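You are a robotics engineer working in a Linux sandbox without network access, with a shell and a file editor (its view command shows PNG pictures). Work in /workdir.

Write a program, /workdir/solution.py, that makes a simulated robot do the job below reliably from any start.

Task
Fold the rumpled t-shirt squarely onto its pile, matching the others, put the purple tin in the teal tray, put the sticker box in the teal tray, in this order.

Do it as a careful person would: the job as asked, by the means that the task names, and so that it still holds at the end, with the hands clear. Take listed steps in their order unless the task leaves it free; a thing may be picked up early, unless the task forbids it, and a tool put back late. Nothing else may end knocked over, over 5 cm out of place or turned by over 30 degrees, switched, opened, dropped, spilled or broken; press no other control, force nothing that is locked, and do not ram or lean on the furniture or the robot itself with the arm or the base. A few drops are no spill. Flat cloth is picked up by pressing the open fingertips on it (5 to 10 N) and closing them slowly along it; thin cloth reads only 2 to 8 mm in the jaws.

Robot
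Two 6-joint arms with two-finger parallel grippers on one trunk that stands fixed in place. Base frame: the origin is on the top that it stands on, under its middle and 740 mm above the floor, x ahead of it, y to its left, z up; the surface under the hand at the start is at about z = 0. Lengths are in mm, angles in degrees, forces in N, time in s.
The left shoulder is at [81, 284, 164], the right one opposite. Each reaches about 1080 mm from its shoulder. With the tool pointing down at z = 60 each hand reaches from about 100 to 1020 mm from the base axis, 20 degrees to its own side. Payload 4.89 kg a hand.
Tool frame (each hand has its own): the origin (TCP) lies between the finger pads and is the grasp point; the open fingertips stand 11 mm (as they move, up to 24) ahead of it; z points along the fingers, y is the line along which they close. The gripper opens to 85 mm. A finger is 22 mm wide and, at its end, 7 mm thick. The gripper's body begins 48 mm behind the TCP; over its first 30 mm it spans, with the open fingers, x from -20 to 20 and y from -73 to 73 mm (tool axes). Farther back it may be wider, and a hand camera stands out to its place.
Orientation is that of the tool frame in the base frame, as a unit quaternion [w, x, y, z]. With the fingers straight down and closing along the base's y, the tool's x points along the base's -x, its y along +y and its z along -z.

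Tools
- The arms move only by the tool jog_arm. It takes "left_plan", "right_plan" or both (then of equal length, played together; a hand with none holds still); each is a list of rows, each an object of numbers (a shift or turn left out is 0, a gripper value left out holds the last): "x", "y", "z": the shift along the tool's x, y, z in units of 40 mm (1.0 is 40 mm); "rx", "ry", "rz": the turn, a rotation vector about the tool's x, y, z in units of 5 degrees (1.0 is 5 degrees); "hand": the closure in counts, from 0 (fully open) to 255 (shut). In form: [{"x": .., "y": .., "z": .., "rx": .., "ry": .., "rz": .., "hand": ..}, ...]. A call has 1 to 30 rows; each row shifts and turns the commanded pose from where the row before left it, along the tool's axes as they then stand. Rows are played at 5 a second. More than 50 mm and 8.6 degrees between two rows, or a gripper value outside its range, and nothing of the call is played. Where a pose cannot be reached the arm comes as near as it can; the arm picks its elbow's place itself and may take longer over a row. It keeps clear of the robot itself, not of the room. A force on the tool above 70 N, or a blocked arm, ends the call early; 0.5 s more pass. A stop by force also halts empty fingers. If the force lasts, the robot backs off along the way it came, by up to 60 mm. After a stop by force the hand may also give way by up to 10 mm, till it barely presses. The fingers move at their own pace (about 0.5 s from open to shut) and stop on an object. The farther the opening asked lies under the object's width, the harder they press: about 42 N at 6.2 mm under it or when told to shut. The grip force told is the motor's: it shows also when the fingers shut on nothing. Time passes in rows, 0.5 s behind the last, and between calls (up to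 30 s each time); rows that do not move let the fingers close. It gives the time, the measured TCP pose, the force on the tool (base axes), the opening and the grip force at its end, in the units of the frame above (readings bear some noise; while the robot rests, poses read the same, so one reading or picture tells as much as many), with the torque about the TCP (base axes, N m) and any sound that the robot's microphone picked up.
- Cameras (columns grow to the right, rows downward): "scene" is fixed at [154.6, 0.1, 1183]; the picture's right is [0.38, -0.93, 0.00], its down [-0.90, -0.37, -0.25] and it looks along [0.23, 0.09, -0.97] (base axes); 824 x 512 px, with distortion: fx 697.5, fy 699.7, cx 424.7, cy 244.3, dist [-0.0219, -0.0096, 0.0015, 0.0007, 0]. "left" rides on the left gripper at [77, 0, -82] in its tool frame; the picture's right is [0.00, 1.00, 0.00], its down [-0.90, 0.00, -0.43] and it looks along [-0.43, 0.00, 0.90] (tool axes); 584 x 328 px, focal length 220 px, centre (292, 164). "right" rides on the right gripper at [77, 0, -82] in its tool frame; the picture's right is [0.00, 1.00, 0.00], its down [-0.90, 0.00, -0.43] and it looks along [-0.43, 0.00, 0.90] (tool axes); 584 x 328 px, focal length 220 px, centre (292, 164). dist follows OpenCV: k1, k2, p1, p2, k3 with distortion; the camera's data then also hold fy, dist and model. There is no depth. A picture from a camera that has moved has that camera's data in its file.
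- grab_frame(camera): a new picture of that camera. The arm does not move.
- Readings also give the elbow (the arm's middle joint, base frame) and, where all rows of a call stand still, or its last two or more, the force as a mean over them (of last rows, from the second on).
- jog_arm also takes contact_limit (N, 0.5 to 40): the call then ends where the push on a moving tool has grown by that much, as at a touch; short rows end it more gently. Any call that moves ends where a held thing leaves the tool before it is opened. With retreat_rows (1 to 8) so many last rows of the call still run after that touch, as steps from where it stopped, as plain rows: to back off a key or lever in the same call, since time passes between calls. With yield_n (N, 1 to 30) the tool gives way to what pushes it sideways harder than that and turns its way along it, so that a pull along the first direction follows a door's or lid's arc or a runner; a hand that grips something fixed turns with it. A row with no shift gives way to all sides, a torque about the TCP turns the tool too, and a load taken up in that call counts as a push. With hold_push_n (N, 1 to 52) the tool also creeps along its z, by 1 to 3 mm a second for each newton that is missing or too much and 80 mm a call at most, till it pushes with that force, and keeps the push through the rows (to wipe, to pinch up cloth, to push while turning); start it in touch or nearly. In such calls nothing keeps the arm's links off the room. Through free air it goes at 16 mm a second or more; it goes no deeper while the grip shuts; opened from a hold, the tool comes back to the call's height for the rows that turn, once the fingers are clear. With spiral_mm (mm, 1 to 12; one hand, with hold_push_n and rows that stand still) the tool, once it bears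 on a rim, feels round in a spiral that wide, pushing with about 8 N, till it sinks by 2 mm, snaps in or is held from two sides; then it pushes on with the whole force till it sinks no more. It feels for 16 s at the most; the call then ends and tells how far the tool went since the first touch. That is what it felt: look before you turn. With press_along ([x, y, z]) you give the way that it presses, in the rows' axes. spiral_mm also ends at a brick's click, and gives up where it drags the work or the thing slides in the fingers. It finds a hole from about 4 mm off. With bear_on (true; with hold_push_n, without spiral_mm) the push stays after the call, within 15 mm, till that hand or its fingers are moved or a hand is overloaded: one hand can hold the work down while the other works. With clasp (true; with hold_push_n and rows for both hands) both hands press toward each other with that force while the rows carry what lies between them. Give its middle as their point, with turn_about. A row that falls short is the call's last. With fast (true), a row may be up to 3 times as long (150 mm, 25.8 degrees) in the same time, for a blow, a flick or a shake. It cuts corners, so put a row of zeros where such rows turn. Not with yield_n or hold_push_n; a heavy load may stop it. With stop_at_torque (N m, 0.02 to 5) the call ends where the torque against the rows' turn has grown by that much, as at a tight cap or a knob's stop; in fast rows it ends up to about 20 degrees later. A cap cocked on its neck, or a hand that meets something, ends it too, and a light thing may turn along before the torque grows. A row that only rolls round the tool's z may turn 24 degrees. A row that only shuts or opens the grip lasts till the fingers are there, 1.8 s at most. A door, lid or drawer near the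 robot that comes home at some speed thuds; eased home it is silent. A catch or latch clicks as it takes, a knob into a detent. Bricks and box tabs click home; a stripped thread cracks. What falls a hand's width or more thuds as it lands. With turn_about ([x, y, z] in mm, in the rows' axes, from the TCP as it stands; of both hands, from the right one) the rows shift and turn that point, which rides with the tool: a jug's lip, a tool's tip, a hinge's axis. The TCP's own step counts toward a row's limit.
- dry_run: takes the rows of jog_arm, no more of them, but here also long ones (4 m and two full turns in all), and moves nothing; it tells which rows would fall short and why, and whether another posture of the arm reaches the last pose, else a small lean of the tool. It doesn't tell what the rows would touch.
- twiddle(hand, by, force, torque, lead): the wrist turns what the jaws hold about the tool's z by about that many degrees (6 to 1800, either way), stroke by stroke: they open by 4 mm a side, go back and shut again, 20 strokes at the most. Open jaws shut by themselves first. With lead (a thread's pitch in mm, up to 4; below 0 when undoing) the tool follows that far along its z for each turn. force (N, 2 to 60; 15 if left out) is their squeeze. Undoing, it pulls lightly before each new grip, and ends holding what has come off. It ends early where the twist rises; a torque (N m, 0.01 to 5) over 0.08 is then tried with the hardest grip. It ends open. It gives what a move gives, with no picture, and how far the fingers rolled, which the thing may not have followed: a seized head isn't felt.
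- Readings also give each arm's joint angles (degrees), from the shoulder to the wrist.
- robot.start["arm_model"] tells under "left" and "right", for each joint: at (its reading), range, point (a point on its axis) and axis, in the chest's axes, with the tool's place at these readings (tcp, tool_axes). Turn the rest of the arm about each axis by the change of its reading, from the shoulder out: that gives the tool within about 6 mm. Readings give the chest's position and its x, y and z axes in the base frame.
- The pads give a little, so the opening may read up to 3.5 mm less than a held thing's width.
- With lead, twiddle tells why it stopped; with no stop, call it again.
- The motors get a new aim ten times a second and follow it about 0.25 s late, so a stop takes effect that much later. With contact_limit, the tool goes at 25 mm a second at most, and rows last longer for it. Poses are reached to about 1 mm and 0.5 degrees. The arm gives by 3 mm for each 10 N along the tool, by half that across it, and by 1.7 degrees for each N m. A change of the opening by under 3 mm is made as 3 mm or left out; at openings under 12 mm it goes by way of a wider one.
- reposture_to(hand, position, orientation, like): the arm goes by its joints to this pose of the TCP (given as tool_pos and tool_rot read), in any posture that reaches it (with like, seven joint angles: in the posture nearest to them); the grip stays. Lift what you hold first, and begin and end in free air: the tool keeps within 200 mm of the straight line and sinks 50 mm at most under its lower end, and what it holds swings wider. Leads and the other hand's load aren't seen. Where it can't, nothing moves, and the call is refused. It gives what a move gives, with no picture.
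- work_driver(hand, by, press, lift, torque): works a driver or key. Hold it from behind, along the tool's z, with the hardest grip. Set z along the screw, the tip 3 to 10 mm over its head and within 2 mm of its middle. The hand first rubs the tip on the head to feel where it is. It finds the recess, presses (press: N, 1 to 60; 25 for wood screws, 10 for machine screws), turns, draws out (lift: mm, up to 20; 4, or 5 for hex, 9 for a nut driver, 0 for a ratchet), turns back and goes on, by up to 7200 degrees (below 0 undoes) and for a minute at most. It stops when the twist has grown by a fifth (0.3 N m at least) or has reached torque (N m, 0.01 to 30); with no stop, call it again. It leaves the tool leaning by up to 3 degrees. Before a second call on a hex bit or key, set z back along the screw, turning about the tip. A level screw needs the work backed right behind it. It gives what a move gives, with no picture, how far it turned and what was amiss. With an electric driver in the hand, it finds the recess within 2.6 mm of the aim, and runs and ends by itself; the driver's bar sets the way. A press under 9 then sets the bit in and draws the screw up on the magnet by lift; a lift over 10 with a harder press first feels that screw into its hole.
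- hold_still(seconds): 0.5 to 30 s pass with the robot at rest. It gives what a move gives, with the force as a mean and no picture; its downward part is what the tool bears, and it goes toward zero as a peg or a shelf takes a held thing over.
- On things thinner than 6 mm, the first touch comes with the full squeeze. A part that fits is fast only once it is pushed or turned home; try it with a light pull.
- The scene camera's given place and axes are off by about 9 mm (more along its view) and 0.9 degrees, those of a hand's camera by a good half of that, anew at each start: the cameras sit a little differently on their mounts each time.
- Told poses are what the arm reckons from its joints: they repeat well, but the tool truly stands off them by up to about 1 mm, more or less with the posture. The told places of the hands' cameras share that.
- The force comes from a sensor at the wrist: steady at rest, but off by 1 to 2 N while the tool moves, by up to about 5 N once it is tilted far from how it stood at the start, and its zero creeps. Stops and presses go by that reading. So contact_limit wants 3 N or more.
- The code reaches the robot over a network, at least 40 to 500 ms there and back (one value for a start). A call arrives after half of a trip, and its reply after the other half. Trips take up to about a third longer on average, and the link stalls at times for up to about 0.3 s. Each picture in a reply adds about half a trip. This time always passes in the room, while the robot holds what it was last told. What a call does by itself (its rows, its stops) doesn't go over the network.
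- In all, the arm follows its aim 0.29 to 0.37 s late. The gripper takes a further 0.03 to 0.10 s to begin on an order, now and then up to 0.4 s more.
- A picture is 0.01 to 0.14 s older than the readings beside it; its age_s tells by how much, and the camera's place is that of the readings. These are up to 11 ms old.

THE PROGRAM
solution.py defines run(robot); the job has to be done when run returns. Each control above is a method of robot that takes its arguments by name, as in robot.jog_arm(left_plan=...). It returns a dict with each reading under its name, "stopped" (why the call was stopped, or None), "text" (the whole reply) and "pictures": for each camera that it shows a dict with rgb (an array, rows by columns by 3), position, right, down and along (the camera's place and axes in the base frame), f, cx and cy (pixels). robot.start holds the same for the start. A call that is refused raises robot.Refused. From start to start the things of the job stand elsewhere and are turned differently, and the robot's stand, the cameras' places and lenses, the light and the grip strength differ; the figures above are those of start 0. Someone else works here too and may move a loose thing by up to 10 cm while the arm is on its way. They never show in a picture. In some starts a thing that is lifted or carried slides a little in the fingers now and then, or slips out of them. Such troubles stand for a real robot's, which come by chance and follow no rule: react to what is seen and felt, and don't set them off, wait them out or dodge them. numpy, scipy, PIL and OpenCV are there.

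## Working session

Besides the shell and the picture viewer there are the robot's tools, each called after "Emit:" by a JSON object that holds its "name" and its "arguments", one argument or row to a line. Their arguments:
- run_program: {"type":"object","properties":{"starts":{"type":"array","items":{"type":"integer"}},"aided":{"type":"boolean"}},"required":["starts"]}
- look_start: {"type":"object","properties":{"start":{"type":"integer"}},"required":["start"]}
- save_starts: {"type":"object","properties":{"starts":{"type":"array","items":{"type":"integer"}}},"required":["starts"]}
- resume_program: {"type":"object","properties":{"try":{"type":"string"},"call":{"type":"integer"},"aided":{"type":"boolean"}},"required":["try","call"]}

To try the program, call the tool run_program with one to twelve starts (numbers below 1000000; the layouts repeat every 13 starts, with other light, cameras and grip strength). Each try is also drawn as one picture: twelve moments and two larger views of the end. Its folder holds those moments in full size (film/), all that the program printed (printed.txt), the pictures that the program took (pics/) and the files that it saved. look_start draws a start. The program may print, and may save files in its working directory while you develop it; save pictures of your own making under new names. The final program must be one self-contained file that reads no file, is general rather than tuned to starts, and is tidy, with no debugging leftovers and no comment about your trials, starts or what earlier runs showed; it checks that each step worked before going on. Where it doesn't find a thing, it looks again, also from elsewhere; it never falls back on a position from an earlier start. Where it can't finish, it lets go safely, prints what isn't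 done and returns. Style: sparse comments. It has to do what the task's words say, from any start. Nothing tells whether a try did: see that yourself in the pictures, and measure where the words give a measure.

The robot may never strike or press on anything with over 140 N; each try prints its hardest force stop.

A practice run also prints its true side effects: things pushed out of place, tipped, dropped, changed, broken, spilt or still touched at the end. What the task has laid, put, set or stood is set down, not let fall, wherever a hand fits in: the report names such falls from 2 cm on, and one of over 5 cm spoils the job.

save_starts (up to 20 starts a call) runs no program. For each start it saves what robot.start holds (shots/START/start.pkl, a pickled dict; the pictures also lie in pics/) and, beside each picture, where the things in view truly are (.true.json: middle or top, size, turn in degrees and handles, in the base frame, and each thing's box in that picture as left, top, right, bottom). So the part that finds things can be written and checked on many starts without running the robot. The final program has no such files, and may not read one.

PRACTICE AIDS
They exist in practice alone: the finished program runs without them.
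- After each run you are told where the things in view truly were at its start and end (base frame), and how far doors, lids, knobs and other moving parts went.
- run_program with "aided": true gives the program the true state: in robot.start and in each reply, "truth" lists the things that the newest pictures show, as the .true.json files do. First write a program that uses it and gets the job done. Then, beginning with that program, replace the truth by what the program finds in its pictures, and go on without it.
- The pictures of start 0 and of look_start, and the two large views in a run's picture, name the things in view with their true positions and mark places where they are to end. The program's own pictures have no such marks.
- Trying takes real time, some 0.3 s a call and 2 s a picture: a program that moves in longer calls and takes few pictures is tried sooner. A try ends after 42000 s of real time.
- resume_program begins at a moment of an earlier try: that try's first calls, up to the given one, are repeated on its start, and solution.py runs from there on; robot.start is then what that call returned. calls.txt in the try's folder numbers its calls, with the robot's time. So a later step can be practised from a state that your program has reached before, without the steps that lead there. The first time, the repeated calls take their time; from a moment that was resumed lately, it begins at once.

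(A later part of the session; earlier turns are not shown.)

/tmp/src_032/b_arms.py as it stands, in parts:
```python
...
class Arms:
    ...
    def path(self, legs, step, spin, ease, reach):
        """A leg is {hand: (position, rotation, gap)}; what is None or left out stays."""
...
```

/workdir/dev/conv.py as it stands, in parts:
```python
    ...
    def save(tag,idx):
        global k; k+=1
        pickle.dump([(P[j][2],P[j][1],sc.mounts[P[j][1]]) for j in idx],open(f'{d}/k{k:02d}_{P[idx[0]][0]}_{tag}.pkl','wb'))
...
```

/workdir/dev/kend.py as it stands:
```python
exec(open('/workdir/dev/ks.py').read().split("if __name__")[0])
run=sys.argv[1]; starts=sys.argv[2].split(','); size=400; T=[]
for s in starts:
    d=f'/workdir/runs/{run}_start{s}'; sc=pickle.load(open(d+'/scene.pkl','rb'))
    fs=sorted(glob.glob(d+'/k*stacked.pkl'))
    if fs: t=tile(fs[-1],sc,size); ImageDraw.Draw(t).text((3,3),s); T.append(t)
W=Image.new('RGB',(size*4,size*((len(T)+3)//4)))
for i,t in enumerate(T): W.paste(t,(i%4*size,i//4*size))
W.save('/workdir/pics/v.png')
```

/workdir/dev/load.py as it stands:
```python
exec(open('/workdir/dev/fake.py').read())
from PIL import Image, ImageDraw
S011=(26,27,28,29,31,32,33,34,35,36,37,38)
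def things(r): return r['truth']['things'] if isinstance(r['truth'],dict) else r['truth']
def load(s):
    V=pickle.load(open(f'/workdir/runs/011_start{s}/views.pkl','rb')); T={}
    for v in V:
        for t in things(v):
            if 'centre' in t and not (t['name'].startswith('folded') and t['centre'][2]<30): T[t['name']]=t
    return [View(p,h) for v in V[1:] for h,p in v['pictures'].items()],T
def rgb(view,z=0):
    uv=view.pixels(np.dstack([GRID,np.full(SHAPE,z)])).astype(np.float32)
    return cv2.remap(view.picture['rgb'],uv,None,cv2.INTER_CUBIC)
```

```bash
cd /workdir && md5sum solution.py dev/final_032.py && python3 dev/conv.py 032 154,155,156,157,158,159,160,161,162,163,164,165 && python3 dev/kend.py 032 154,155,156,157,158,159,160,161,162,163,164,165; ls -la pics/v.png
```

```text
5bed893651bfa3987a10dc366f4b554b  solution.py
5bed893651bfa3987a10dc366f4b554b  dev/final_032.py
154 True 10 40 ['09_200_pile', '10_222_stacked']
155 True 11 54 ['10_223_pile', '11_248_stacked']
156 True 10 38 ['09_199_pile', '10_223_stacked']
157 True 10 52 ['09_191_pile', '10_215_stacked']
158 True 12 62 ['11_245_pile', '12_269_stacked']
159 True 10 72 ['09_192_pile', '10_216_stacked']
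160 True 11 38 ['10_225_pile', '11_250_stacked']
161 True 10 58 ['09_192_pile', '10_216_stacked']
162 True 21 -131 ['11_249_pile', '12_273_stacked', '20_428_pile', '21_451_stacked']
163 True 12 -119 ['11_249_pile', '12_271_stacked']
164 True 12 44 ['11_248_pile', '12_272_stacked']
165 True 12 134 ['11_241_pile', '12_265_stacked']
-rw-r--r-- 1 agent agent 1788779 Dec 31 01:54 pics/v.png
```

```bash
cd /workdir && ls && cat dev/kend.py dev/t53.py dev/conv.py dev/ks.py
```

```text
__pycache__
dev
pics
runs
shots
solution.py
src
start0
exec(open('/workdir/dev/ks.py').read().split("if __name__")[0])
run=sys.argv[1]; starts=sys.argv[2].split(','); size=400; T=[]
for s in starts:
    d=f'/workdir/runs/{run}_start{s}'; sc=pickle.load(open(d+'/scene.pkl','rb'))
    fs=sorted(glob.glob(d+'/k*stacked.pkl'))
    if fs: t=tile(fs[-1],sc,size); ImageDraw.Draw(t).text((3,3),s); T.append(t)
W=Image.new('RGB',(size*4,size*((len(T)+3)//4)))
for i,t in enumerate(T): W.paste(t,(i%4*size,i//4*size))
W.save('/workdir/pics/v.png')
exec(open('/workdir/dev/t50.py').read().split("if __name__")[0])
run=sys.argv[1]
for s in map(int,sys.argv[2].split(',')):
    sc=scene_of(run,s); d=f'/workdir/runs/{run}_start{s}'
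    fp,fs=sorted(glob.glob(d+'/k*pile.pkl')),sorted(glob.glob(d+'/k*stacked.pkl'))
    if not fs: continue
    sc.look_at_pile=lambda c: views_of(fp[-1]); sc.find_pile(sc.pile.mask())
    sc.look_at_pile=lambda c: views_of(fs[-1])
    print(s,round(sc.pile.width),round(sc.pile.length),end=' '); print('   ',neat_on_pile(sc))
"""final-build run -> scene.pkl and kNNN pkl files"""
exec(open('/workdir/dev/load.py').read())
import json, re, os
def pic(f):
    p=json.load(open(f[:-4]+'.json')); p['rgb']=np.array(Image.open(f).convert('RGB')); return p
run=sys.argv[1]
for s in sys.argv[2].split(','):
    d=f'/workdir/runs/{run}_start{s}'
    fs=sorted(glob.glob(d+'/pics/*.png'),key=lambda f:int(os.path.basename(f).split('_')[0]))
    fs=[f for f in fs if not os.path.basename(f).startswith('000')]
    P=[(int(os.path.basename(f).split('_')[0]),os.path.basename(f).split('_')[1][:-4],pic(f)) for f in fs]
    sc=Scene.__new__(Scene)
    class A: pass
    sc.a=A(); sc.mounts=dict.fromkeys(HANDS,np.zeros(6))
    V=[View(p,h) for n,h,p in P[:8]]
    sc.look_at_pile=lambda c:[View(p,h,sc.mounts[h]) for n,h,p in P[8:10]]
    os.chdir(d)
    for f in glob.glob(d+'/k*.pkl'): os.remove(f)
    keep=lambda *a: None
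    ok=sc.survey(V); del sc.look_at_pile
    pickle.dump({k: vars(v) if k == "pile" else v for k, v in vars(sc).items() if k != "a"}, open("scene.pkl", "wb"))
    i=10; k=0; piles=0
    def save(tag,idx):
        global k; k+=1
        pickle.dump([(P[j][2],P[j][1],sc.mounts[P[j][1]]) for j in idx],open(f'{d}/k{k:02d}_{P[idx[0]][0]}_{tag}.pkl','wb'))
    while i<len(P):
        n,h,p=P[i]; z=p['position'][2]
        if h=='left' and abs(z-522)<25 and i+1<len(P) and P[i+1][1]=='right' and P[i+1][0]-n<3:
            save('shirt',[i,i+1]); i+=2; piles=0
        elif h=='right' and i+1<len(P) and P[i+1][1]=='right' and p['along'][0]<-0.02 and abs(z-P[i+1][2]['position'][2])<8 and 420<z<470 and abs(abs(p['position'][1]-P[i+1][2]['position'][1])-140)<15:
            save('stacked' if piles else 'pile',[i,i+1]); i+=2; piles+=1
        else: i+=1
    print(s,ok,k,round(sc.middle),[os.path.basename(f)[1:-4] for f in sorted(glob.glob(d+'/k*.pkl')) if 'shirt' not in f])
exec(open('/workdir/dev/load.py').read())
def views_of(f): return [View(*v) for v in pickle.load(open(f,'rb'))]
def blend(V,z=0):
    num=0; den=0
    for v in V:
        w=v.top(z).seen*np.exp(-np.linalg.norm(GRID-v.frame()[0][:2],axis=2)/25)
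        num=num+rgb(v,z)*w[...,None]; den=den+w
    return (num/np.maximum(den,1e-30)[...,None]).astype(np.uint8)
def tile(f,sc,size):
    V=views_of(f)
    if 'stacked' in f or 'pile' in f:
        im=Image.fromarray(blend(V,65)); c=sc['pile']['centre']; half=100
        P=Rect(**sc['pile']); ImageDraw.Draw(im).polygon([tuple(((CORNER-P.at(a*P.length/2,b*P.width/2))/CELL)[::-1]) for a,b in ((1,1),(1,-1),(-1,-1),(-1,1))],outline='cyan')
    else: im=Image.fromarray(blend(V)); c=vec(430,sc['middle']); half=165
    r,k=((CORNER-c)/CELL).astype(int)
    return im.crop((k-half,r-half,k+half,r+half)).resize((size,size),Image.LANCZOS)
if __name__=='__main__':
    run=sys.argv[1]; starts=sys.argv[2].split(','); size=int(sys.argv[3]) if len(sys.argv)>3 else 200
    sl=slice(*[int(x) if x else None for x in sys.argv[4].split(':')]) if len(sys.argv)>4 else slice(None)
    per=1800//size; rows=[]
    for s in starts:
        d=f'/workdir/runs/{run}_start{s}'
        sc=pickle.load(open(d+'/scene.pkl','rb'))
        fs=[f for f in sorted(glob.glob(d+'/k*.pkl')) if f.endswith(('shirt.pkl','stacked.pkl'))][sl]
        T=[]
        for f in fs:
            t=tile(f,sc,size); ImageDraw.Draw(t).text((3,3),f'{s} {f.split("/")[-1][1:3]}'); T.append(t)
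        rows+=[T[i:i+per] for i in range(0,len(T),per)]
    if len(sys.argv)>5:
        T=sum(rows,[]); rows=[T[i:i+per] for i in range(0,len(T),per)]
    W=Image.new('RGB',(size*max(map(len,rows)),size*len(rows)))
    for i,row in enumerate(rows):
        for j,t in enumerate(row): W.paste(t,(j*size,i*size))
    W.save('/workdir/pics/v.png')
```

View /workdir/pics/v.png

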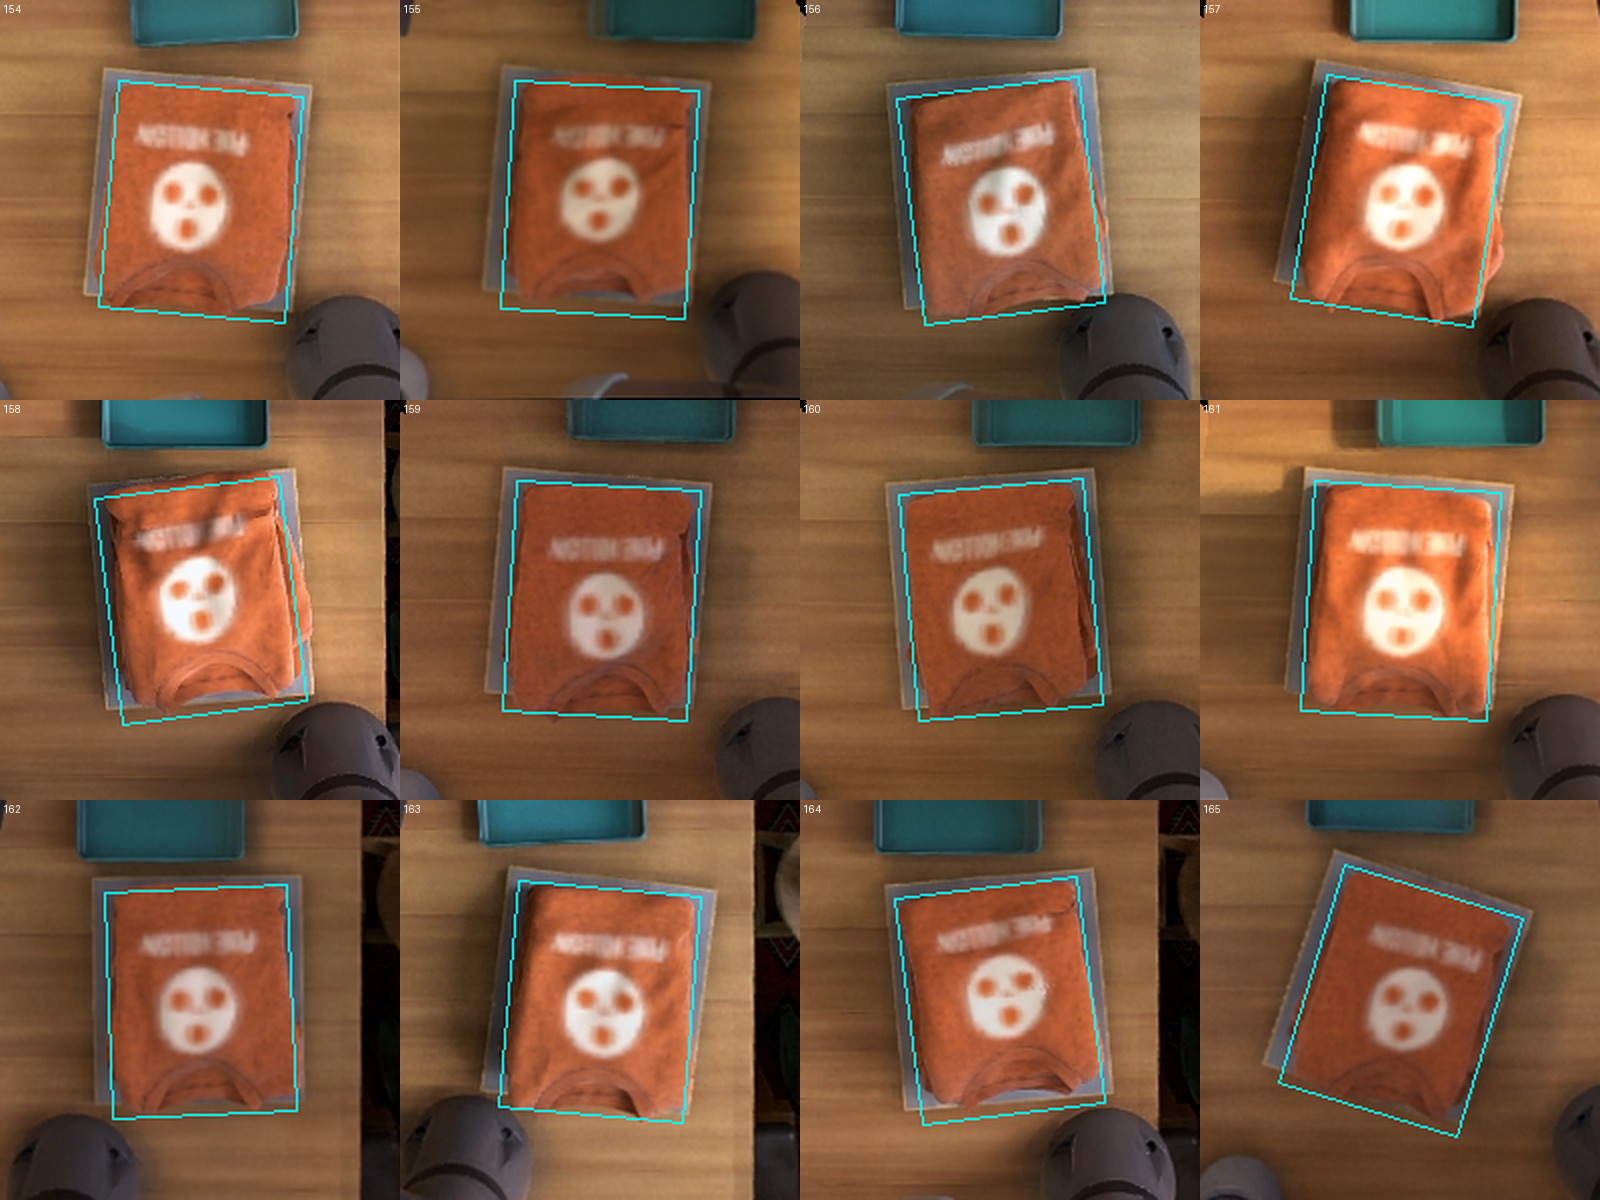

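```bash
cd /workdir && python3 dev/t53.py 032 154,155,156,157,158,159,160,161,162,163,164,165; ls runs | grep 032; ls runs/032_start162; for s in 154 155 156 157 158 159 160 161 162 163 164 165; do echo == $s; cat runs/032_start$s/printed.txt | tail -5; done
```

```text
154 182 228 PILE over [[far, left], [near, right]] [[5.0, 12.0], [0.0, 4.0]] bulge [6, 6] aside 13 logo 4504 [-3.6 13.1] top 36.0
    True
155 186 229 PILE over [[far, left], [near, right]] [[10.0, -0.0], [-6.0, -1.0]] bulge [7, 5] aside 3 logo 4456 [1.9 2.8] top 36.0
    True
156 183 229 PILE over [[far, left], [near, right]] [[-0.0, 1.0], [1.0, 7.0]] bulge [5, 7] aside -5 logo 4740 [-7.9 -5.1] top 38.0
    True
157 186 228 PILE over [[far, left], [near, right]] [[5.0, -2.0], [4.0, 13.0]] bulge [2, 10] aside -4 logo 4484 [-4.6 -3.6] top 42.0
    True
158 184 228 PILE over [[far, left], [near, right]] [[13.0, -3.0], [-9.0, 11.0]] bulge [4, 8] aside 5 logo 4724 [3.5 4.9] top 38.0
    True
159 185 229 PILE over [[far, left], [near, right]] [[2.0, -0.0], [7.0, 3.0]] bulge [3, 7] aside -4 logo 4252 [-13.5  -4.1] top 42.0
    True
160 184 229 PILE over [[far, left], [near, right]] [[2.0, 6.0], [-4.0, -2.0]] bulge [8, 6] aside 13 logo 4236 [-7.3 13.5] top 36.0
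    True
161 185 227 PILE over [[far, left], [near, right]] [[-0.0, 2.0], [1.0, 3.0]] bulge [4, 5] aside 0 logo 5144 [-7.7  0.4] top 40.0
    True
162 184 222 PILE over [[far, left], [near, right]] [[7.0, 3.0], [1.0, 7.0]] bulge [6, 6] aside 3 logo 4400 [-8.1  2.7] top 40.0
    True
163 186 227 PILE over [[far, left], [near, right]] [[3.0, -2.0], [5.0, 1.0]] bulge [3, 7] aside -1 logo 4888 [-7.4 -0.8] top 36.0
    True
164 184 229 PILE over [[far, left], [near, right]] [[2.0, 1.0], [-13.0, 1.0]] bulge [6, 4] aside -6 logo 4680 [ 5.6 -6.1] top 40.0
    True
165 187 227 PILE over [[far, left], [near, right]] [[5.0, 6.0], [-0.0, -3.0]] bulge [8, 5] aside -7 logo 4340 [-5.4 -7.4] top 38.0
    True
032_start154
032_start155
032_start156
032_start157
032_start158
032_start159
032_start160
032_start161
032_start162
032_start163
032_start164
032_start165
calls.txt
film
film.png
k01_31_shirt.pkl
k02_52_shirt.pkl
k03_75_shirt.pkl
k04_107_shirt.pkl
k05_135_shirt.pkl
k06_159_shirt.pkl
k07_183_shirt.pkl
k08_207_shirt.pkl
k09_227_shirt.pkl
k10_244_shirt.pkl
k11_249_pile.pkl
k12_273_stacked.pkl
k13_294_shirt.pkl
k14_313_shirt.pkl
k15_338_shirt.pkl
k16_361_shirt.pkl
k17_384_shirt.pkl
k18_407_shirt.pkl
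k19_423_shirt.pkl
k20_428_pile.pkl
k21_451_stacked.pkl
pics
printed.txt
scene.pkl
solution.py
== 154
== 155
== 156
== 157
== 158
== 159
== 160
== 161
== 162
== 163
== 164
== 165
```

```bash
cd /workdir && python3 dev/ks.py 032 162 200 && cp pics/v.png pics/v162.png && ls runs/032_start158/film runs/032_start158/pics | head -80 && python3 - <<'E'
from PIL import Image
import glob
for s in (157,158):
    print([ (f, Image.open(f).size) for f in sorted(glob.glob(f'/workdir/runs/032_start{s}/film/*'))][-3:], Image.open(f'/workdir/runs/032_start{s}/film.png').size)
E
```

```text
runs/032_start158/film:
00_0s.png
01_30s.png
02_50s.png
03_79s.png
04_110s.png
05_132s.png
06_166s.png
07_199s.png
08_261s.png
09_326s.png
10_388s.png
11_462s.png

runs/032_start158/pics:
000_left.json
000_left.png
000_right.json
000_right.png
000_scene.json
000_scene.png
003_left.json
003_left.png
004_right.json
004_right.png
008_left.json
008_left.png
009_right.json
009_right.png
012_left.json
012_left.png
013_right.json
013_right.png
017_left.json
017_left.png
018_right.json
018_right.png
024_right.json
024_right.png
027_right.json
027_right.png
031_left.json
031_left.png
032_right.json
032_right.png
052_left.json
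052_left.png
053_right.json
053_right.png
074_left.json
074_left.png
075_right.json
075_right.png
101_left.json
101_left.png
102_right.json
102_right.png
127_left.json
127_left.png
128_right.json
128_right.png
152_left.json
152_left.png
153_right.json
153_right.png
175_left.json
175_left.png
176_right.json
176_right.png
189_left.json
189_left.png
192_left.json
192_left.png
199_left.json
199_left.png
200_right.json
200_right.png
213_right.json
213_right.png
216_right.json
[('/workdir/runs/032_start157/film/09_330s.png', (640, 400)), ('/workdir/runs/032_start157/film/10_387s.png', (640, 400)), ('/workdir/runs/032_start157/film/11_459s.png', (640, 400))] (1280, 1000)
[('/workdir/runs/032_start158/film/09_326s.png', (640, 400)), ('/workdir/runs/032_start158/film/10_388s.png', (640, 400)), ('/workdir/runs/032_start158/film/11_462s.png', (640, 400))] (1280, 1000)
```

View /workdir/runs/032_start158/film.png

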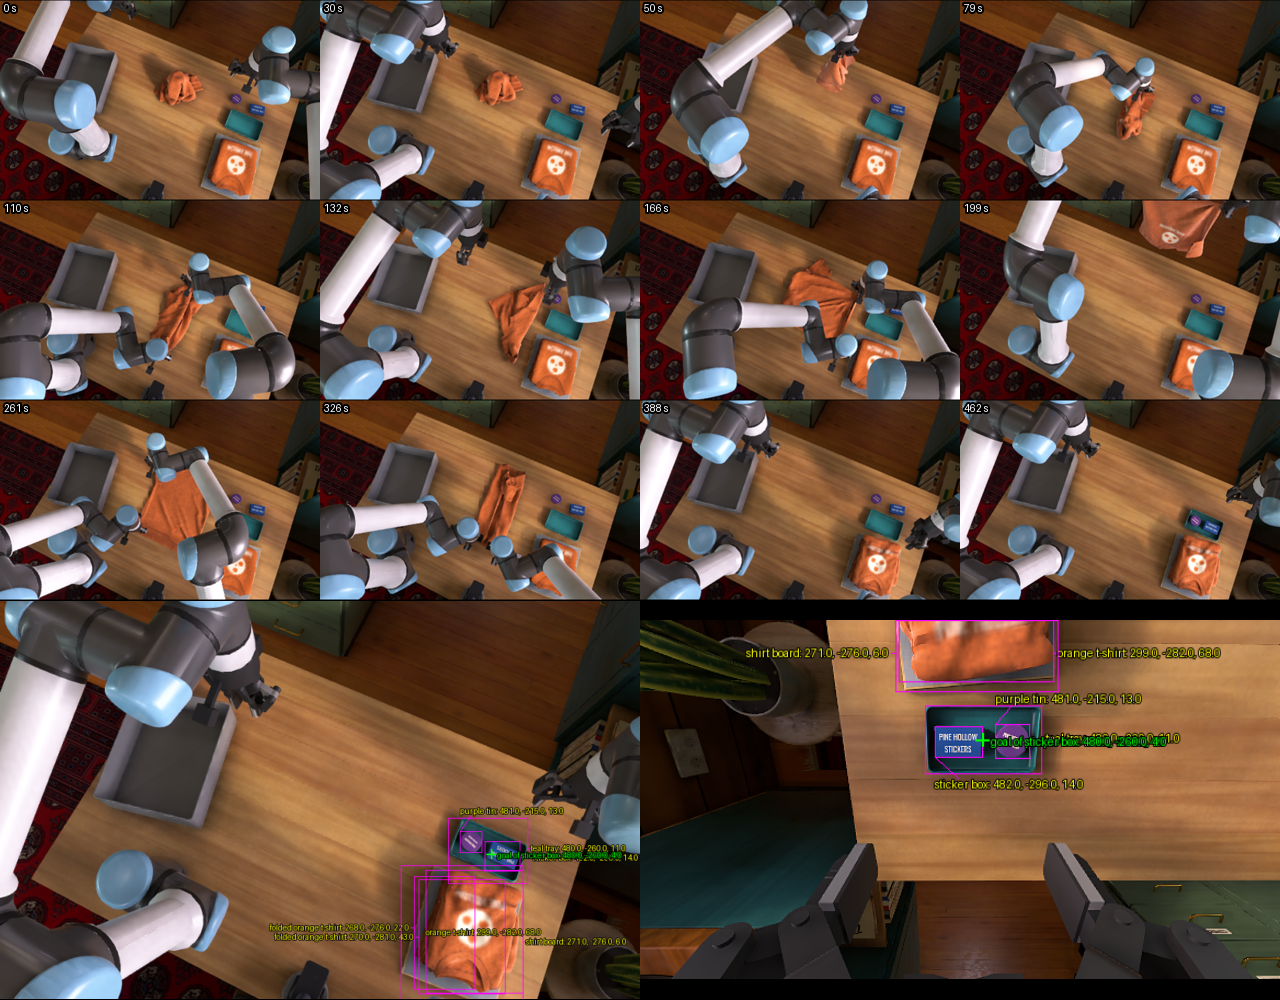

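View /workdir/pics/v162.png

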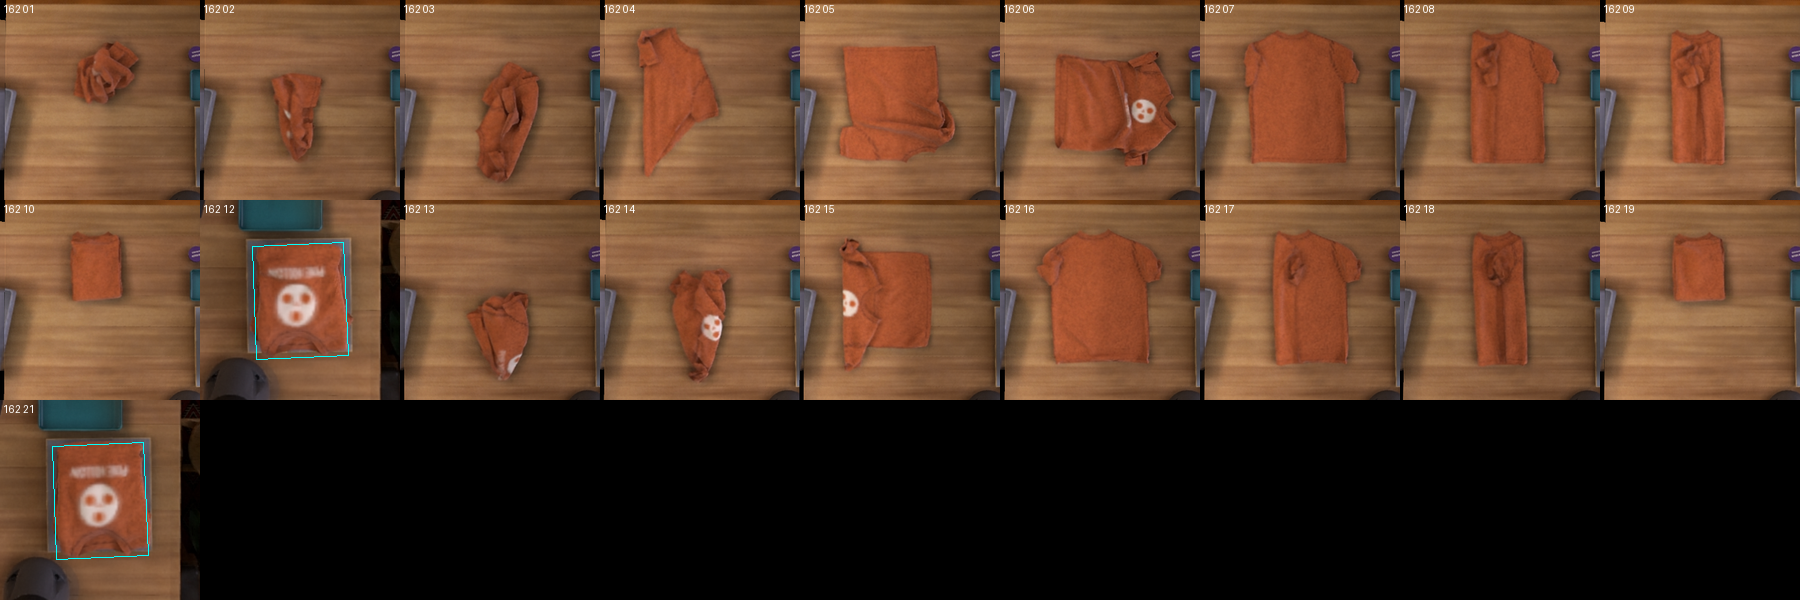

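```bash
cd /workdir && python3 - <<'E'
from PIL import Image, ImageDraw
import glob
S=list(range(154,166))
W=Image.new('RGB',(4*440,3*520))
for i,s in enumerate(S):
    f=sorted(glob.glob(f'/workdir/runs/032_start{s}/film/*'))[-1]
    im=Image.open(f).convert('RGB')
    im=im.crop((350,140,570,400)).resize((440,520),Image.LANCZOS)
    ImageDraw.Draw(im).text((3,3),str(s))
    W.paste(im,(i%4*440,i//4*520))
W.save('pics/ends032.png')
E
for s in 154 155 156 157 158 159 160 161 162 163 164 165; do echo "== $s $(wc -l < runs/032_start$s/calls.txt)"; done; tail -75 runs/032_start157/calls.txt | cut -c1-170
```

```text
== 154 268
== 155 291
== 156 269
== 157 340
== 158 313
== 159 286
== 160 320
== 161 264
== 162 483
== 163 311
== 164 345
== 165 304
266 388.2 s dry_run
267 388.3 s dry_run
268 389.2 s jog_arm
269 389.3 s dry_run
270 392.9 s jog_arm
271 392.9 s grab_frame
272 393.2 s dry_run
273 393.3 s dry_run
274 394.4 s jog_arm
275 394.5 s grab_frame
276 394.8 s dry_run
277 394.9 s dry_run
278 396.5 s jog_arm
279 396.5 s grab_frame
280 397.0 s dry_run
281 398.3 s jog_arm
282 398.4 s grab_frame
283 399.5 s hold_still
284 401.5 s jog_arm
285 403.4 s jog_arm
286 404.6 s jog_arm
287 406.2 s jog_arm
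288 407.3 s jog_arm
289 408.7 s jog_arm
290 413.1 s jog_arm
291 415.6 s jog_arm
292 416.7 s jog_arm
293 416.8 s dry_run
294 417.9 s jog_arm
295 418.1 s dry_run
296 418.1 s dry_run
297 419.1 s jog_arm
298 419.1 s dry_run
299 421.9 s jog_arm
300 422.0 s grab_frame
301 422.3 s dry_run
302 422.3 s dry_run
303 423.5 s jog_arm
304 423.5 s grab_frame
305 423.9 s dry_run
306 424.0 s dry_run
307 426.5 s jog_arm
308 426.6 s grab_frame
309 427.1 s dry_run
310 430.7 s jog_arm
311 430.7 s grab_frame
312 431.8 s hold_still
313 433.1 s jog_arm
314 435.1 s jog_arm
315 436.2 s jog_arm
316 437.2 s jog_arm
317 438.1 s jog_arm
318 439.3 s jog_arm
319 440.6 s jog_arm
320 444.8 s jog_arm
321 447.4 s jog_arm
322 448.5 s jog_arm
323 448.6 s dry_run
324 449.8 s jog_arm
325 449.9 s dry_run
326 449.9 s dry_run
327 450.9 s jog_arm
328 451.0 s dry_run
329 454.6 s jog_arm
330 454.6 s grab_frame
331 454.9 s dry_run
332 455.0 s dry_run
333 456.1 s jog_arm
334 456.2 s grab_frame
335 456.5 s dry_run
336 456.6 s dry_run
337 457.9 s jog_arm
338 458.0 s grab_frame
339 458.3 s dry_run
340 459.4 s jog_arm
```

View /workdir/pics/ends032.png

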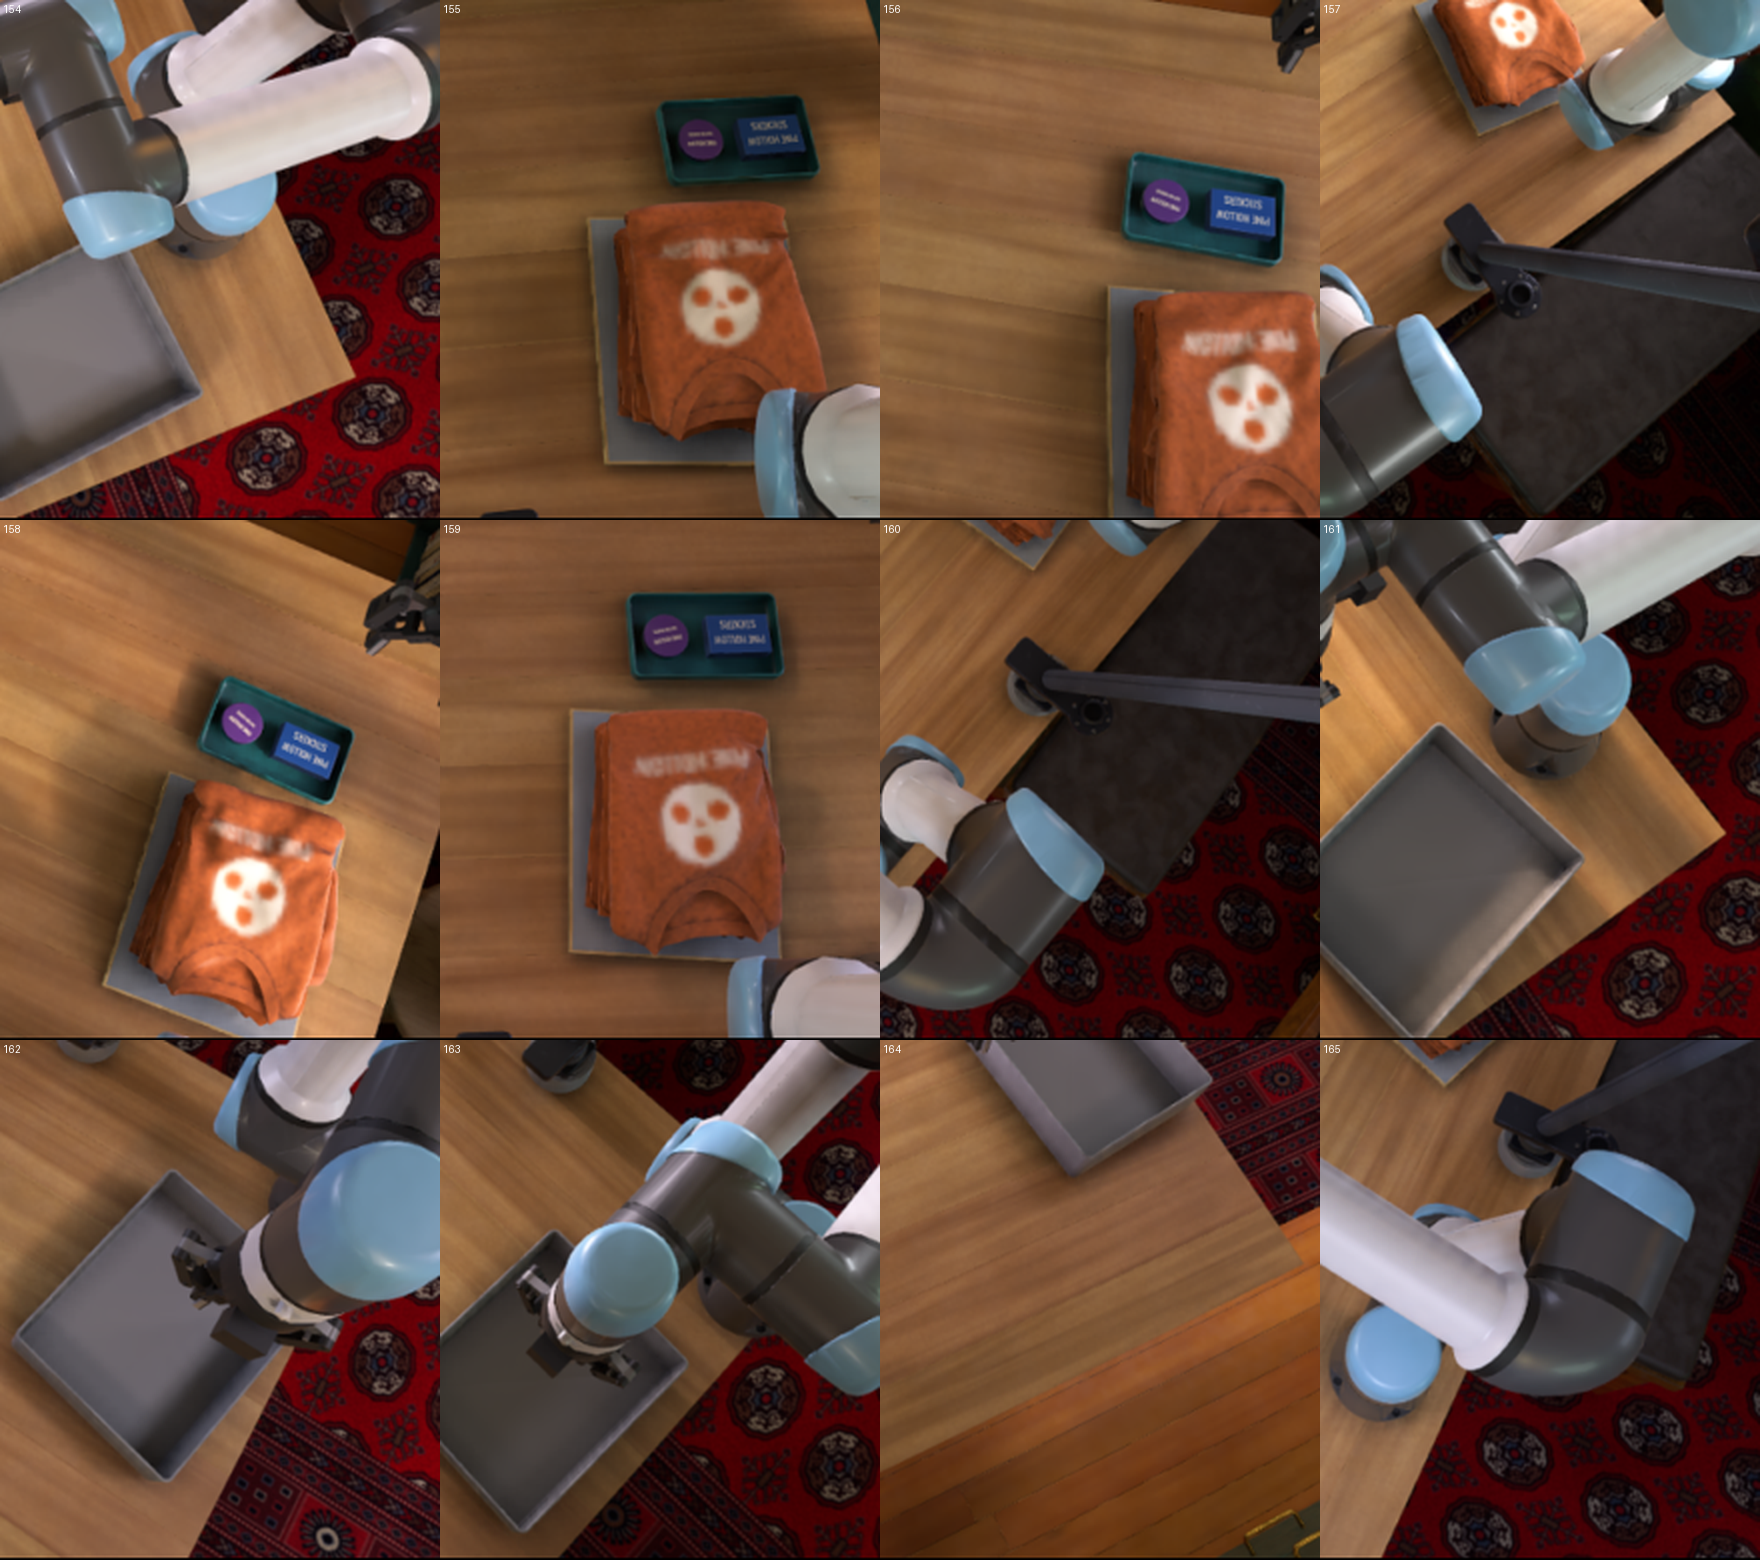

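```bash
cd /workdir && python3 - <<'E'
import glob,os
for s in range(154,166):
    d=f'runs/032_start{s}'
    n=int(sorted(glob.glob(d+'/k*stacked.pkl'))[-1].split('_')[-2])
    L=[l.split() for l in open(d+'/calls.txt')]
    after=[l for l in L if int(l[0])>n]
    print(s,n,len(after),'hold_still at',[l[0] for l in after if l[3]=='hold_still'],'jogs',sum(l[3]=='jog_arm' for l in after),'frames',sum(l[3]=='grab_frame' for l in after), 'other',[ ' '.join(l) for l in L if len(l)>4][:5])
E
grep -n "^def \|^class " solution.py | tail -30; sed -n '/^def pick_item/,$p' solution.py | head -220
```

```text
154 222 46 hold_still at ['239'] jogs 21 frames 8 other []
155 248 43 hold_still at ['264'] jogs 19 frames 7 other []
156 223 46 hold_still at ['241'] jogs 21 frames 8 other []
157 215 125 hold_still at ['235', '261', '283', '312'] jogs 56 frames 20 other []
158 269 44 hold_still at ['285'] jogs 20 frames 7 other []
159 216 70 hold_still at ['233', '259'] jogs 31 frames 12 other []
160 250 70 hold_still at ['262', '292'] jogs 35 frames 10 other []
161 216 48 hold_still at ['236'] jogs 21 frames 8 other []
162 451 32 hold_still at ['455'] jogs 17 frames 4 other []
163 271 40 hold_still at ['283'] jogs 19 frames 6 other []
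164 272 73 hold_still at ['285', '316'] jogs 37 frames 11 other []
165 265 39 hold_still at ['276'] jogs 19 frames 6 other []
873:def ways_across(scene, height, overshoots):
881:def ways_along(scene):
885:def drag_heap(scene, shirt):
902:def hang_out(a, scene, h):
909:def drag_by(scene, grips, z=0.0):
917:def drag_by_tip(scene, shirt, tip):
921:def drag_off_pile(scene, misses):
926:def lay_pair(scene, shirt, tips):
934:def lay_by_hem(scene, shirt, hem):
944:def next_pair(shirt, ends):
951:def unfold(scene, stage, ends):
993:def let_go(scene):
1019:def overhang(scene, view, body, side):
1027:def fold_side(scene, shirt, body, side):
1063:def measure(scene, axis):
1072:def measure_strip(scene, axis):
1082:def fold_hem(scene, shirt, strip, bite):
1099:def fold(scene, shirt, body):
1117:def stack(scene, packet):
1124:def neat_on_pile(scene):
1144:def spot(scene, view, name):
1157:def find(scene, name):
1174:def lies_in(thing, tray):
1179:def plan_grasp(thing, name, view, tray, tried):
1197:def pick(scene, name, thing, yaw, size):
1217:def set_down(scene, name, place, yaw=None):
1231:def put_in_tray(scene, name, beside=None):
1261:def shirt_onto_pile(scene):
1279:def stand_clear(a):
1290:def run(robot):
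```

```bash
cd /workdir && sed -n 1117,1302p solution.py
```

```text
def stack(scene, packet):
    scene.find_pile(scene.pile.mask())
    styles = [((20, 20), (45, 45), 0), ((26, 20), (60, 45), 7), ((33, 20), (75, 45), 14), ((36, 20), (80, 50), 18)]
    scene.a.first([partial(carry_to_pile, packet=packet, pile=scene.pile, splay=dict(zip(HANDS, splay)), pitch=dict(zip(HANDS, pitch)), dodge=dodge)
                   for splay, pitch, dodge in styles])


def neat_on_pile(scene):
    """Whether the shirt lies face up on the pile, even with its edges and with nothing sticking out."""
    pile = scene.pile
    views = scene.look_at_pile(pile.centre)
    parts = blobs(pile_outline(views, pile.mask(80) & scene.table, pile.top + 16), 25000)
    logos = blobs(opened(pile.mask(-15) & (shares(views, pile.top + 22)[0]["cloth"] < 0.4), 3), 2000)
    if not parts or not logos or print_height(views, GRID[grown(logos[0], 10)]) < pile.top + 6:
        return False
    local, aside = pile.local(GRID[parts[0]]), pile.local(GRID[logos[0]].mean(0))[1]
    over = np.array([local.max(0), -local.min(0)]) - vec(pile.length, pile.width) / 2
    rows = np.abs(local[:, 0]) < pile.length / 2 - 25
    bulge = [(side * local[:, 1]).max() - 2 * (side * local[rows & (side * local[:, 1] > 0), 1]).mean() for side in (1, -1)]
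    return np.abs(over).max() < 19 and np.abs(over.sum(0)).max() < 27 and max(bulge) < 11.5 and abs(aside) < 20


TALL = {"purple tin": 18, "sticker box": 20, "teal tray": 22}
AREA = {"purple tin": 1960, "sticker box": 3150, "teal tray": 16500}
GRASP, CARRY = 25, 68  # heights of the TCP


def spot(scene, view, name):
    """The thing's rectangle where this view shows all of it."""
    top = view.top(TALL[name] * (0.9 if name == "teal tray" else 0.6))
    for part in blobs(closed(opened(top.has[name] & scene.table, 2), 8), 0.3 * AREA[name]):
        hull = filled(GRID[part])
        if 0.75 < hull.sum() * CELL ** 2 / AREA[name] < 1.5 and top.seen[grown(hull, 5)].all():
            rect = Rect.around(hull)
            rect.centre = GRID[hull].mean(0)
            scene.seen_at[name] = rect.centre
            return rect
    return None


def find(scene, name):
    """Looks straight down on a thing where it was last seen, then over the table."""
    sweep = [(vec(x, y), 400) for y in (scene.right - 150, scene.right + 150) for x in (540, 300)]
    for _ in range(3):
        for place, z in [(scene.seen_at[name], z) for z in (230, 400) if name in scene.seen_at] + sweep:
            pose = {"right": (vec(*(place + (40, 0)), z), down(0, 8, (-1, 0)), 85)}
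            if not scene.a.can(partial(travel, goals=pose)):
                continue
            view = scene.look(pose)[0]
            rect = spot(scene, view, name)
            if rect and norm(rect.centre - view.frame()[0][:2]) < 0.3 * z + 20:
                return rect, view
            if rect:
                break
    raise Trouble(f"the {name} was not found")


def lies_in(thing, tray):
    reach = np.abs(tray.local(GRID[thing.mask(-7)])).max(0)
    return (reach < vec(tray.length, tray.width) / 2 + 3).all()


def plan_grasp(thing, name, view, tray, tried):
    """The turn of the hand that leaves most room for the fingers, and the thing's size between them."""
    clutter = opened(~view.top(10).has["table"], 3) & ~thing.mask(7)
    room = cv2.distanceTransform((~clutter).astype(np.uint8), cv2.DIST_L2, 3) * CELL
    if name == "purple tin":
        grasps = [(heading(tray.axis) + turned, thing.width, abs(turned) / 90) for turned in range(-90, 90, 15)]
    else:
        grasps = [(heading(thing.axis), thing.width, 0), (heading(thing.axis) + 90, thing.length, 5.5)]

    def score(grasp):
        yaw, size, cost = grasp
        fingers = [thing.centre + s * (size / 2 + 10) * perp(bearing(yaw)) + t * bearing(yaw) for s in (1, -1) for t in (-9, 0, 9)]
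        return min(sample(room, np.array(fingers)).min(), 16) - cost - 4 * sum(abs(wrap(yaw - old, 180)) < 20 for old in tried)

    yaw, size, _ = max(grasps, key=score)
    return wrap(yaw - 30, 180) + 30, size


def pick(scene, name, thing, yaw, size):
    """Centres the hand over the thing, takes it gently and lifts it just clear of the tray."""
    a, h = scene.a, "right"
    view = scene.look({h: (vec(*thing.centre, 110), down(yaw), 85)})[0]
    a.note(a.robot.hold_still(seconds=0.5), [h])
    now = spot(scene, view, name)
    if not now or norm(now.centre - thing.centre) > 8 or name != "purple tin" and abs(wrap(heading(now.axis) - heading(thing.axis), 180)) > 8:
        raise Trouble(f"the {name} has been moved")
    a.move({h: ((*now.centre, 55), None, min(size + 10, 85))})
    if not a.move({h: ((*now.centre, GRASP),)}, step=10, contact_limit=8):
        raise Trouble(f"the fingers landed on the {name}")
    for gap in np.arange(size + 1, size - 14, -3.1):
        a.move({h: (None, None, gap)})
        if a.grip(h) > 10:
            break
    else:
        raise Trouble(f"the {name} was missed")
    a.move({h: ((*now.centre, CARRY),)}, step=20)


def set_down(scene, name, place, yaw=None):
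    """Carries the held thing to a place and lets go of it there, unless it meets something on the way down."""
    a, h = scene.a, "right"
    a.move({h: ((*a.pos(h)[:2], CARRY),)}, {h: ((*place, CARRY), None if yaw is None else down(yaw))}, step=25, spin=5)
    for limit in (4, 6):
        if a.pos(h)[2] > GRASP + 8:
            a.move({h: ((*place, GRASP - 6),)}, step=5, contact_limit=limit)
    if a.pos(h)[2] > GRASP + 13 and yaw is not None:
        raise Trouble(f"the {name} met something over the tray")
    a.move({h: (None, None, min(a.opening[h] + 9, 85))})
    rise(a, [h], 110)
    scene.seen_at[name] = place


def put_in_tray(scene, name, beside=None):
    a, tried, free = scene.a, [], vec(560, scene.middle)
    for _ in range(9):
        try:
            tray, _ = find(scene, "teal tray")
            other = find(scene, beside)[0] if beside else None
            if other and not lies_in(other, tray):
                put_in_tray(scene, beside)
                continue
            thing, view = find(scene, name)
            if lies_in(thing, tray):
                return
            yaw, size = plan_grasp(thing, name, view, tray, tried)
            tried.append(yaw)
            pick(scene, name, thing, yaw, size)
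            if size > thing.width:  # held by its ends it leaves the fingers no room in the tray
                set_down(scene, name, free)
                tried = []
            else:
                along = -np.sign(tray.local(other.centre)[0]) * 37 if other else np.sign(tray.axis[1]) * 45
                set_down(scene, name, tray.at(along, 0), wrap(heading(tray.axis) - yaw, 180) + yaw)
        except Trouble:
            if a.pos("right")[2] < GRASP + 6:
                a.move({"right": (None, None, min(a.opening["right"] + 9, 85))})
            elif a.grip("right") > 2 and a.opening["right"] > 15:
                set_down(scene, name, free)
            rise(a, ["right"], 110)
    raise Trouble(f"the {name} would not go in the tray")


def shirt_onto_pile(scene):
    stage, ends = "heap", []
    while True:
        shirt, body = unfold(scene, stage, ends)
        try:
            stack(scene, fold(scene, shirt, body))
            if neat_on_pile(scene):
                break
            if scene.a.last["clock"] > PATIENCE - 200:
                print("Not done: the t-shirt lies on its pile, but not squarely.")
                break
            stage, ends = "piled", []
        except Trouble:
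            stage, ends = let_go(scene) or ("folded", [])
    scene.heights[scene.heights <= LOW] = 0
    scene.heights[scene.pile.mask(10)] = scene.pile.top + 35


def stand_clear(a):
    """Lowers what a hand still holds till it touches, lets go of it and takes the hands up."""
    for h in HANDS:
        if a.holds(h) and a.grip(h) > 2:
            with suppress(Trouble):
                a.move({h: ((*a.pos(h)[:2], GRASP - 6),)}, step=10, contact_limit=6)
                a.move({h: (None, None, min(a.opening[h] + 20, 85))})
    with suppress(Trouble):
        rise(a, HANDS, 300)


def run(robot):
    a = Arms(robot)
    steps = {"fold the t-shirt onto its pile": shirt_onto_pile,
             "put the purple tin in the teal tray": partial(put_in_tray, name="purple tin"),
             "put the sticker box in the teal tray": partial(put_in_tray, name="sticker box", beside="purple tin")}
    try:
        scene = Scene(a)
        for step in list(steps):
            steps[step](scene)
            del steps[step]
    except Trouble as why:
        print(f"Not done: {'; '.join(steps)} ({why}).")
    stand_clear(a)
```

```bash
cd /workdir && python3 - <<'E'
from PIL import Image, ImageDraw
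import glob,os
def after(s):
    d=f'runs/032_start{s}'
    n=int(sorted(glob.glob(d+'/k*stacked.pkl'))[-1].split('_')[-2])
    return [f for f in sorted(glob.glob(d+'/pics/*.png')) if int(os.path.basename(f).split('_')[0])>n+4]
def sheet(fs,name,per=4,w=440,h=247):
    W=Image.new('RGB',(per*w,h*((len(fs)+per-1)//per)))
    for i,f in enumerate(fs):
        im=Image.open(f).convert('RGB').resize((w,h),Image.LANCZOS); ImageDraw.Draw(im).text((3,3),f.split('start')[1][:3]+' '+os.path.basename(f))
        W.paste(im,(i%per*w,i//per*h))
    W.save(name)
sheet(after(157),'pics/i157.png')
sheet(after(159)+after(160)+after(164),'pics/i159.png',5,360,202)
sheet([after(s)[-1] for s in range(154,166)],'pics/ilast.png')
E
```

```text
(no output)
```

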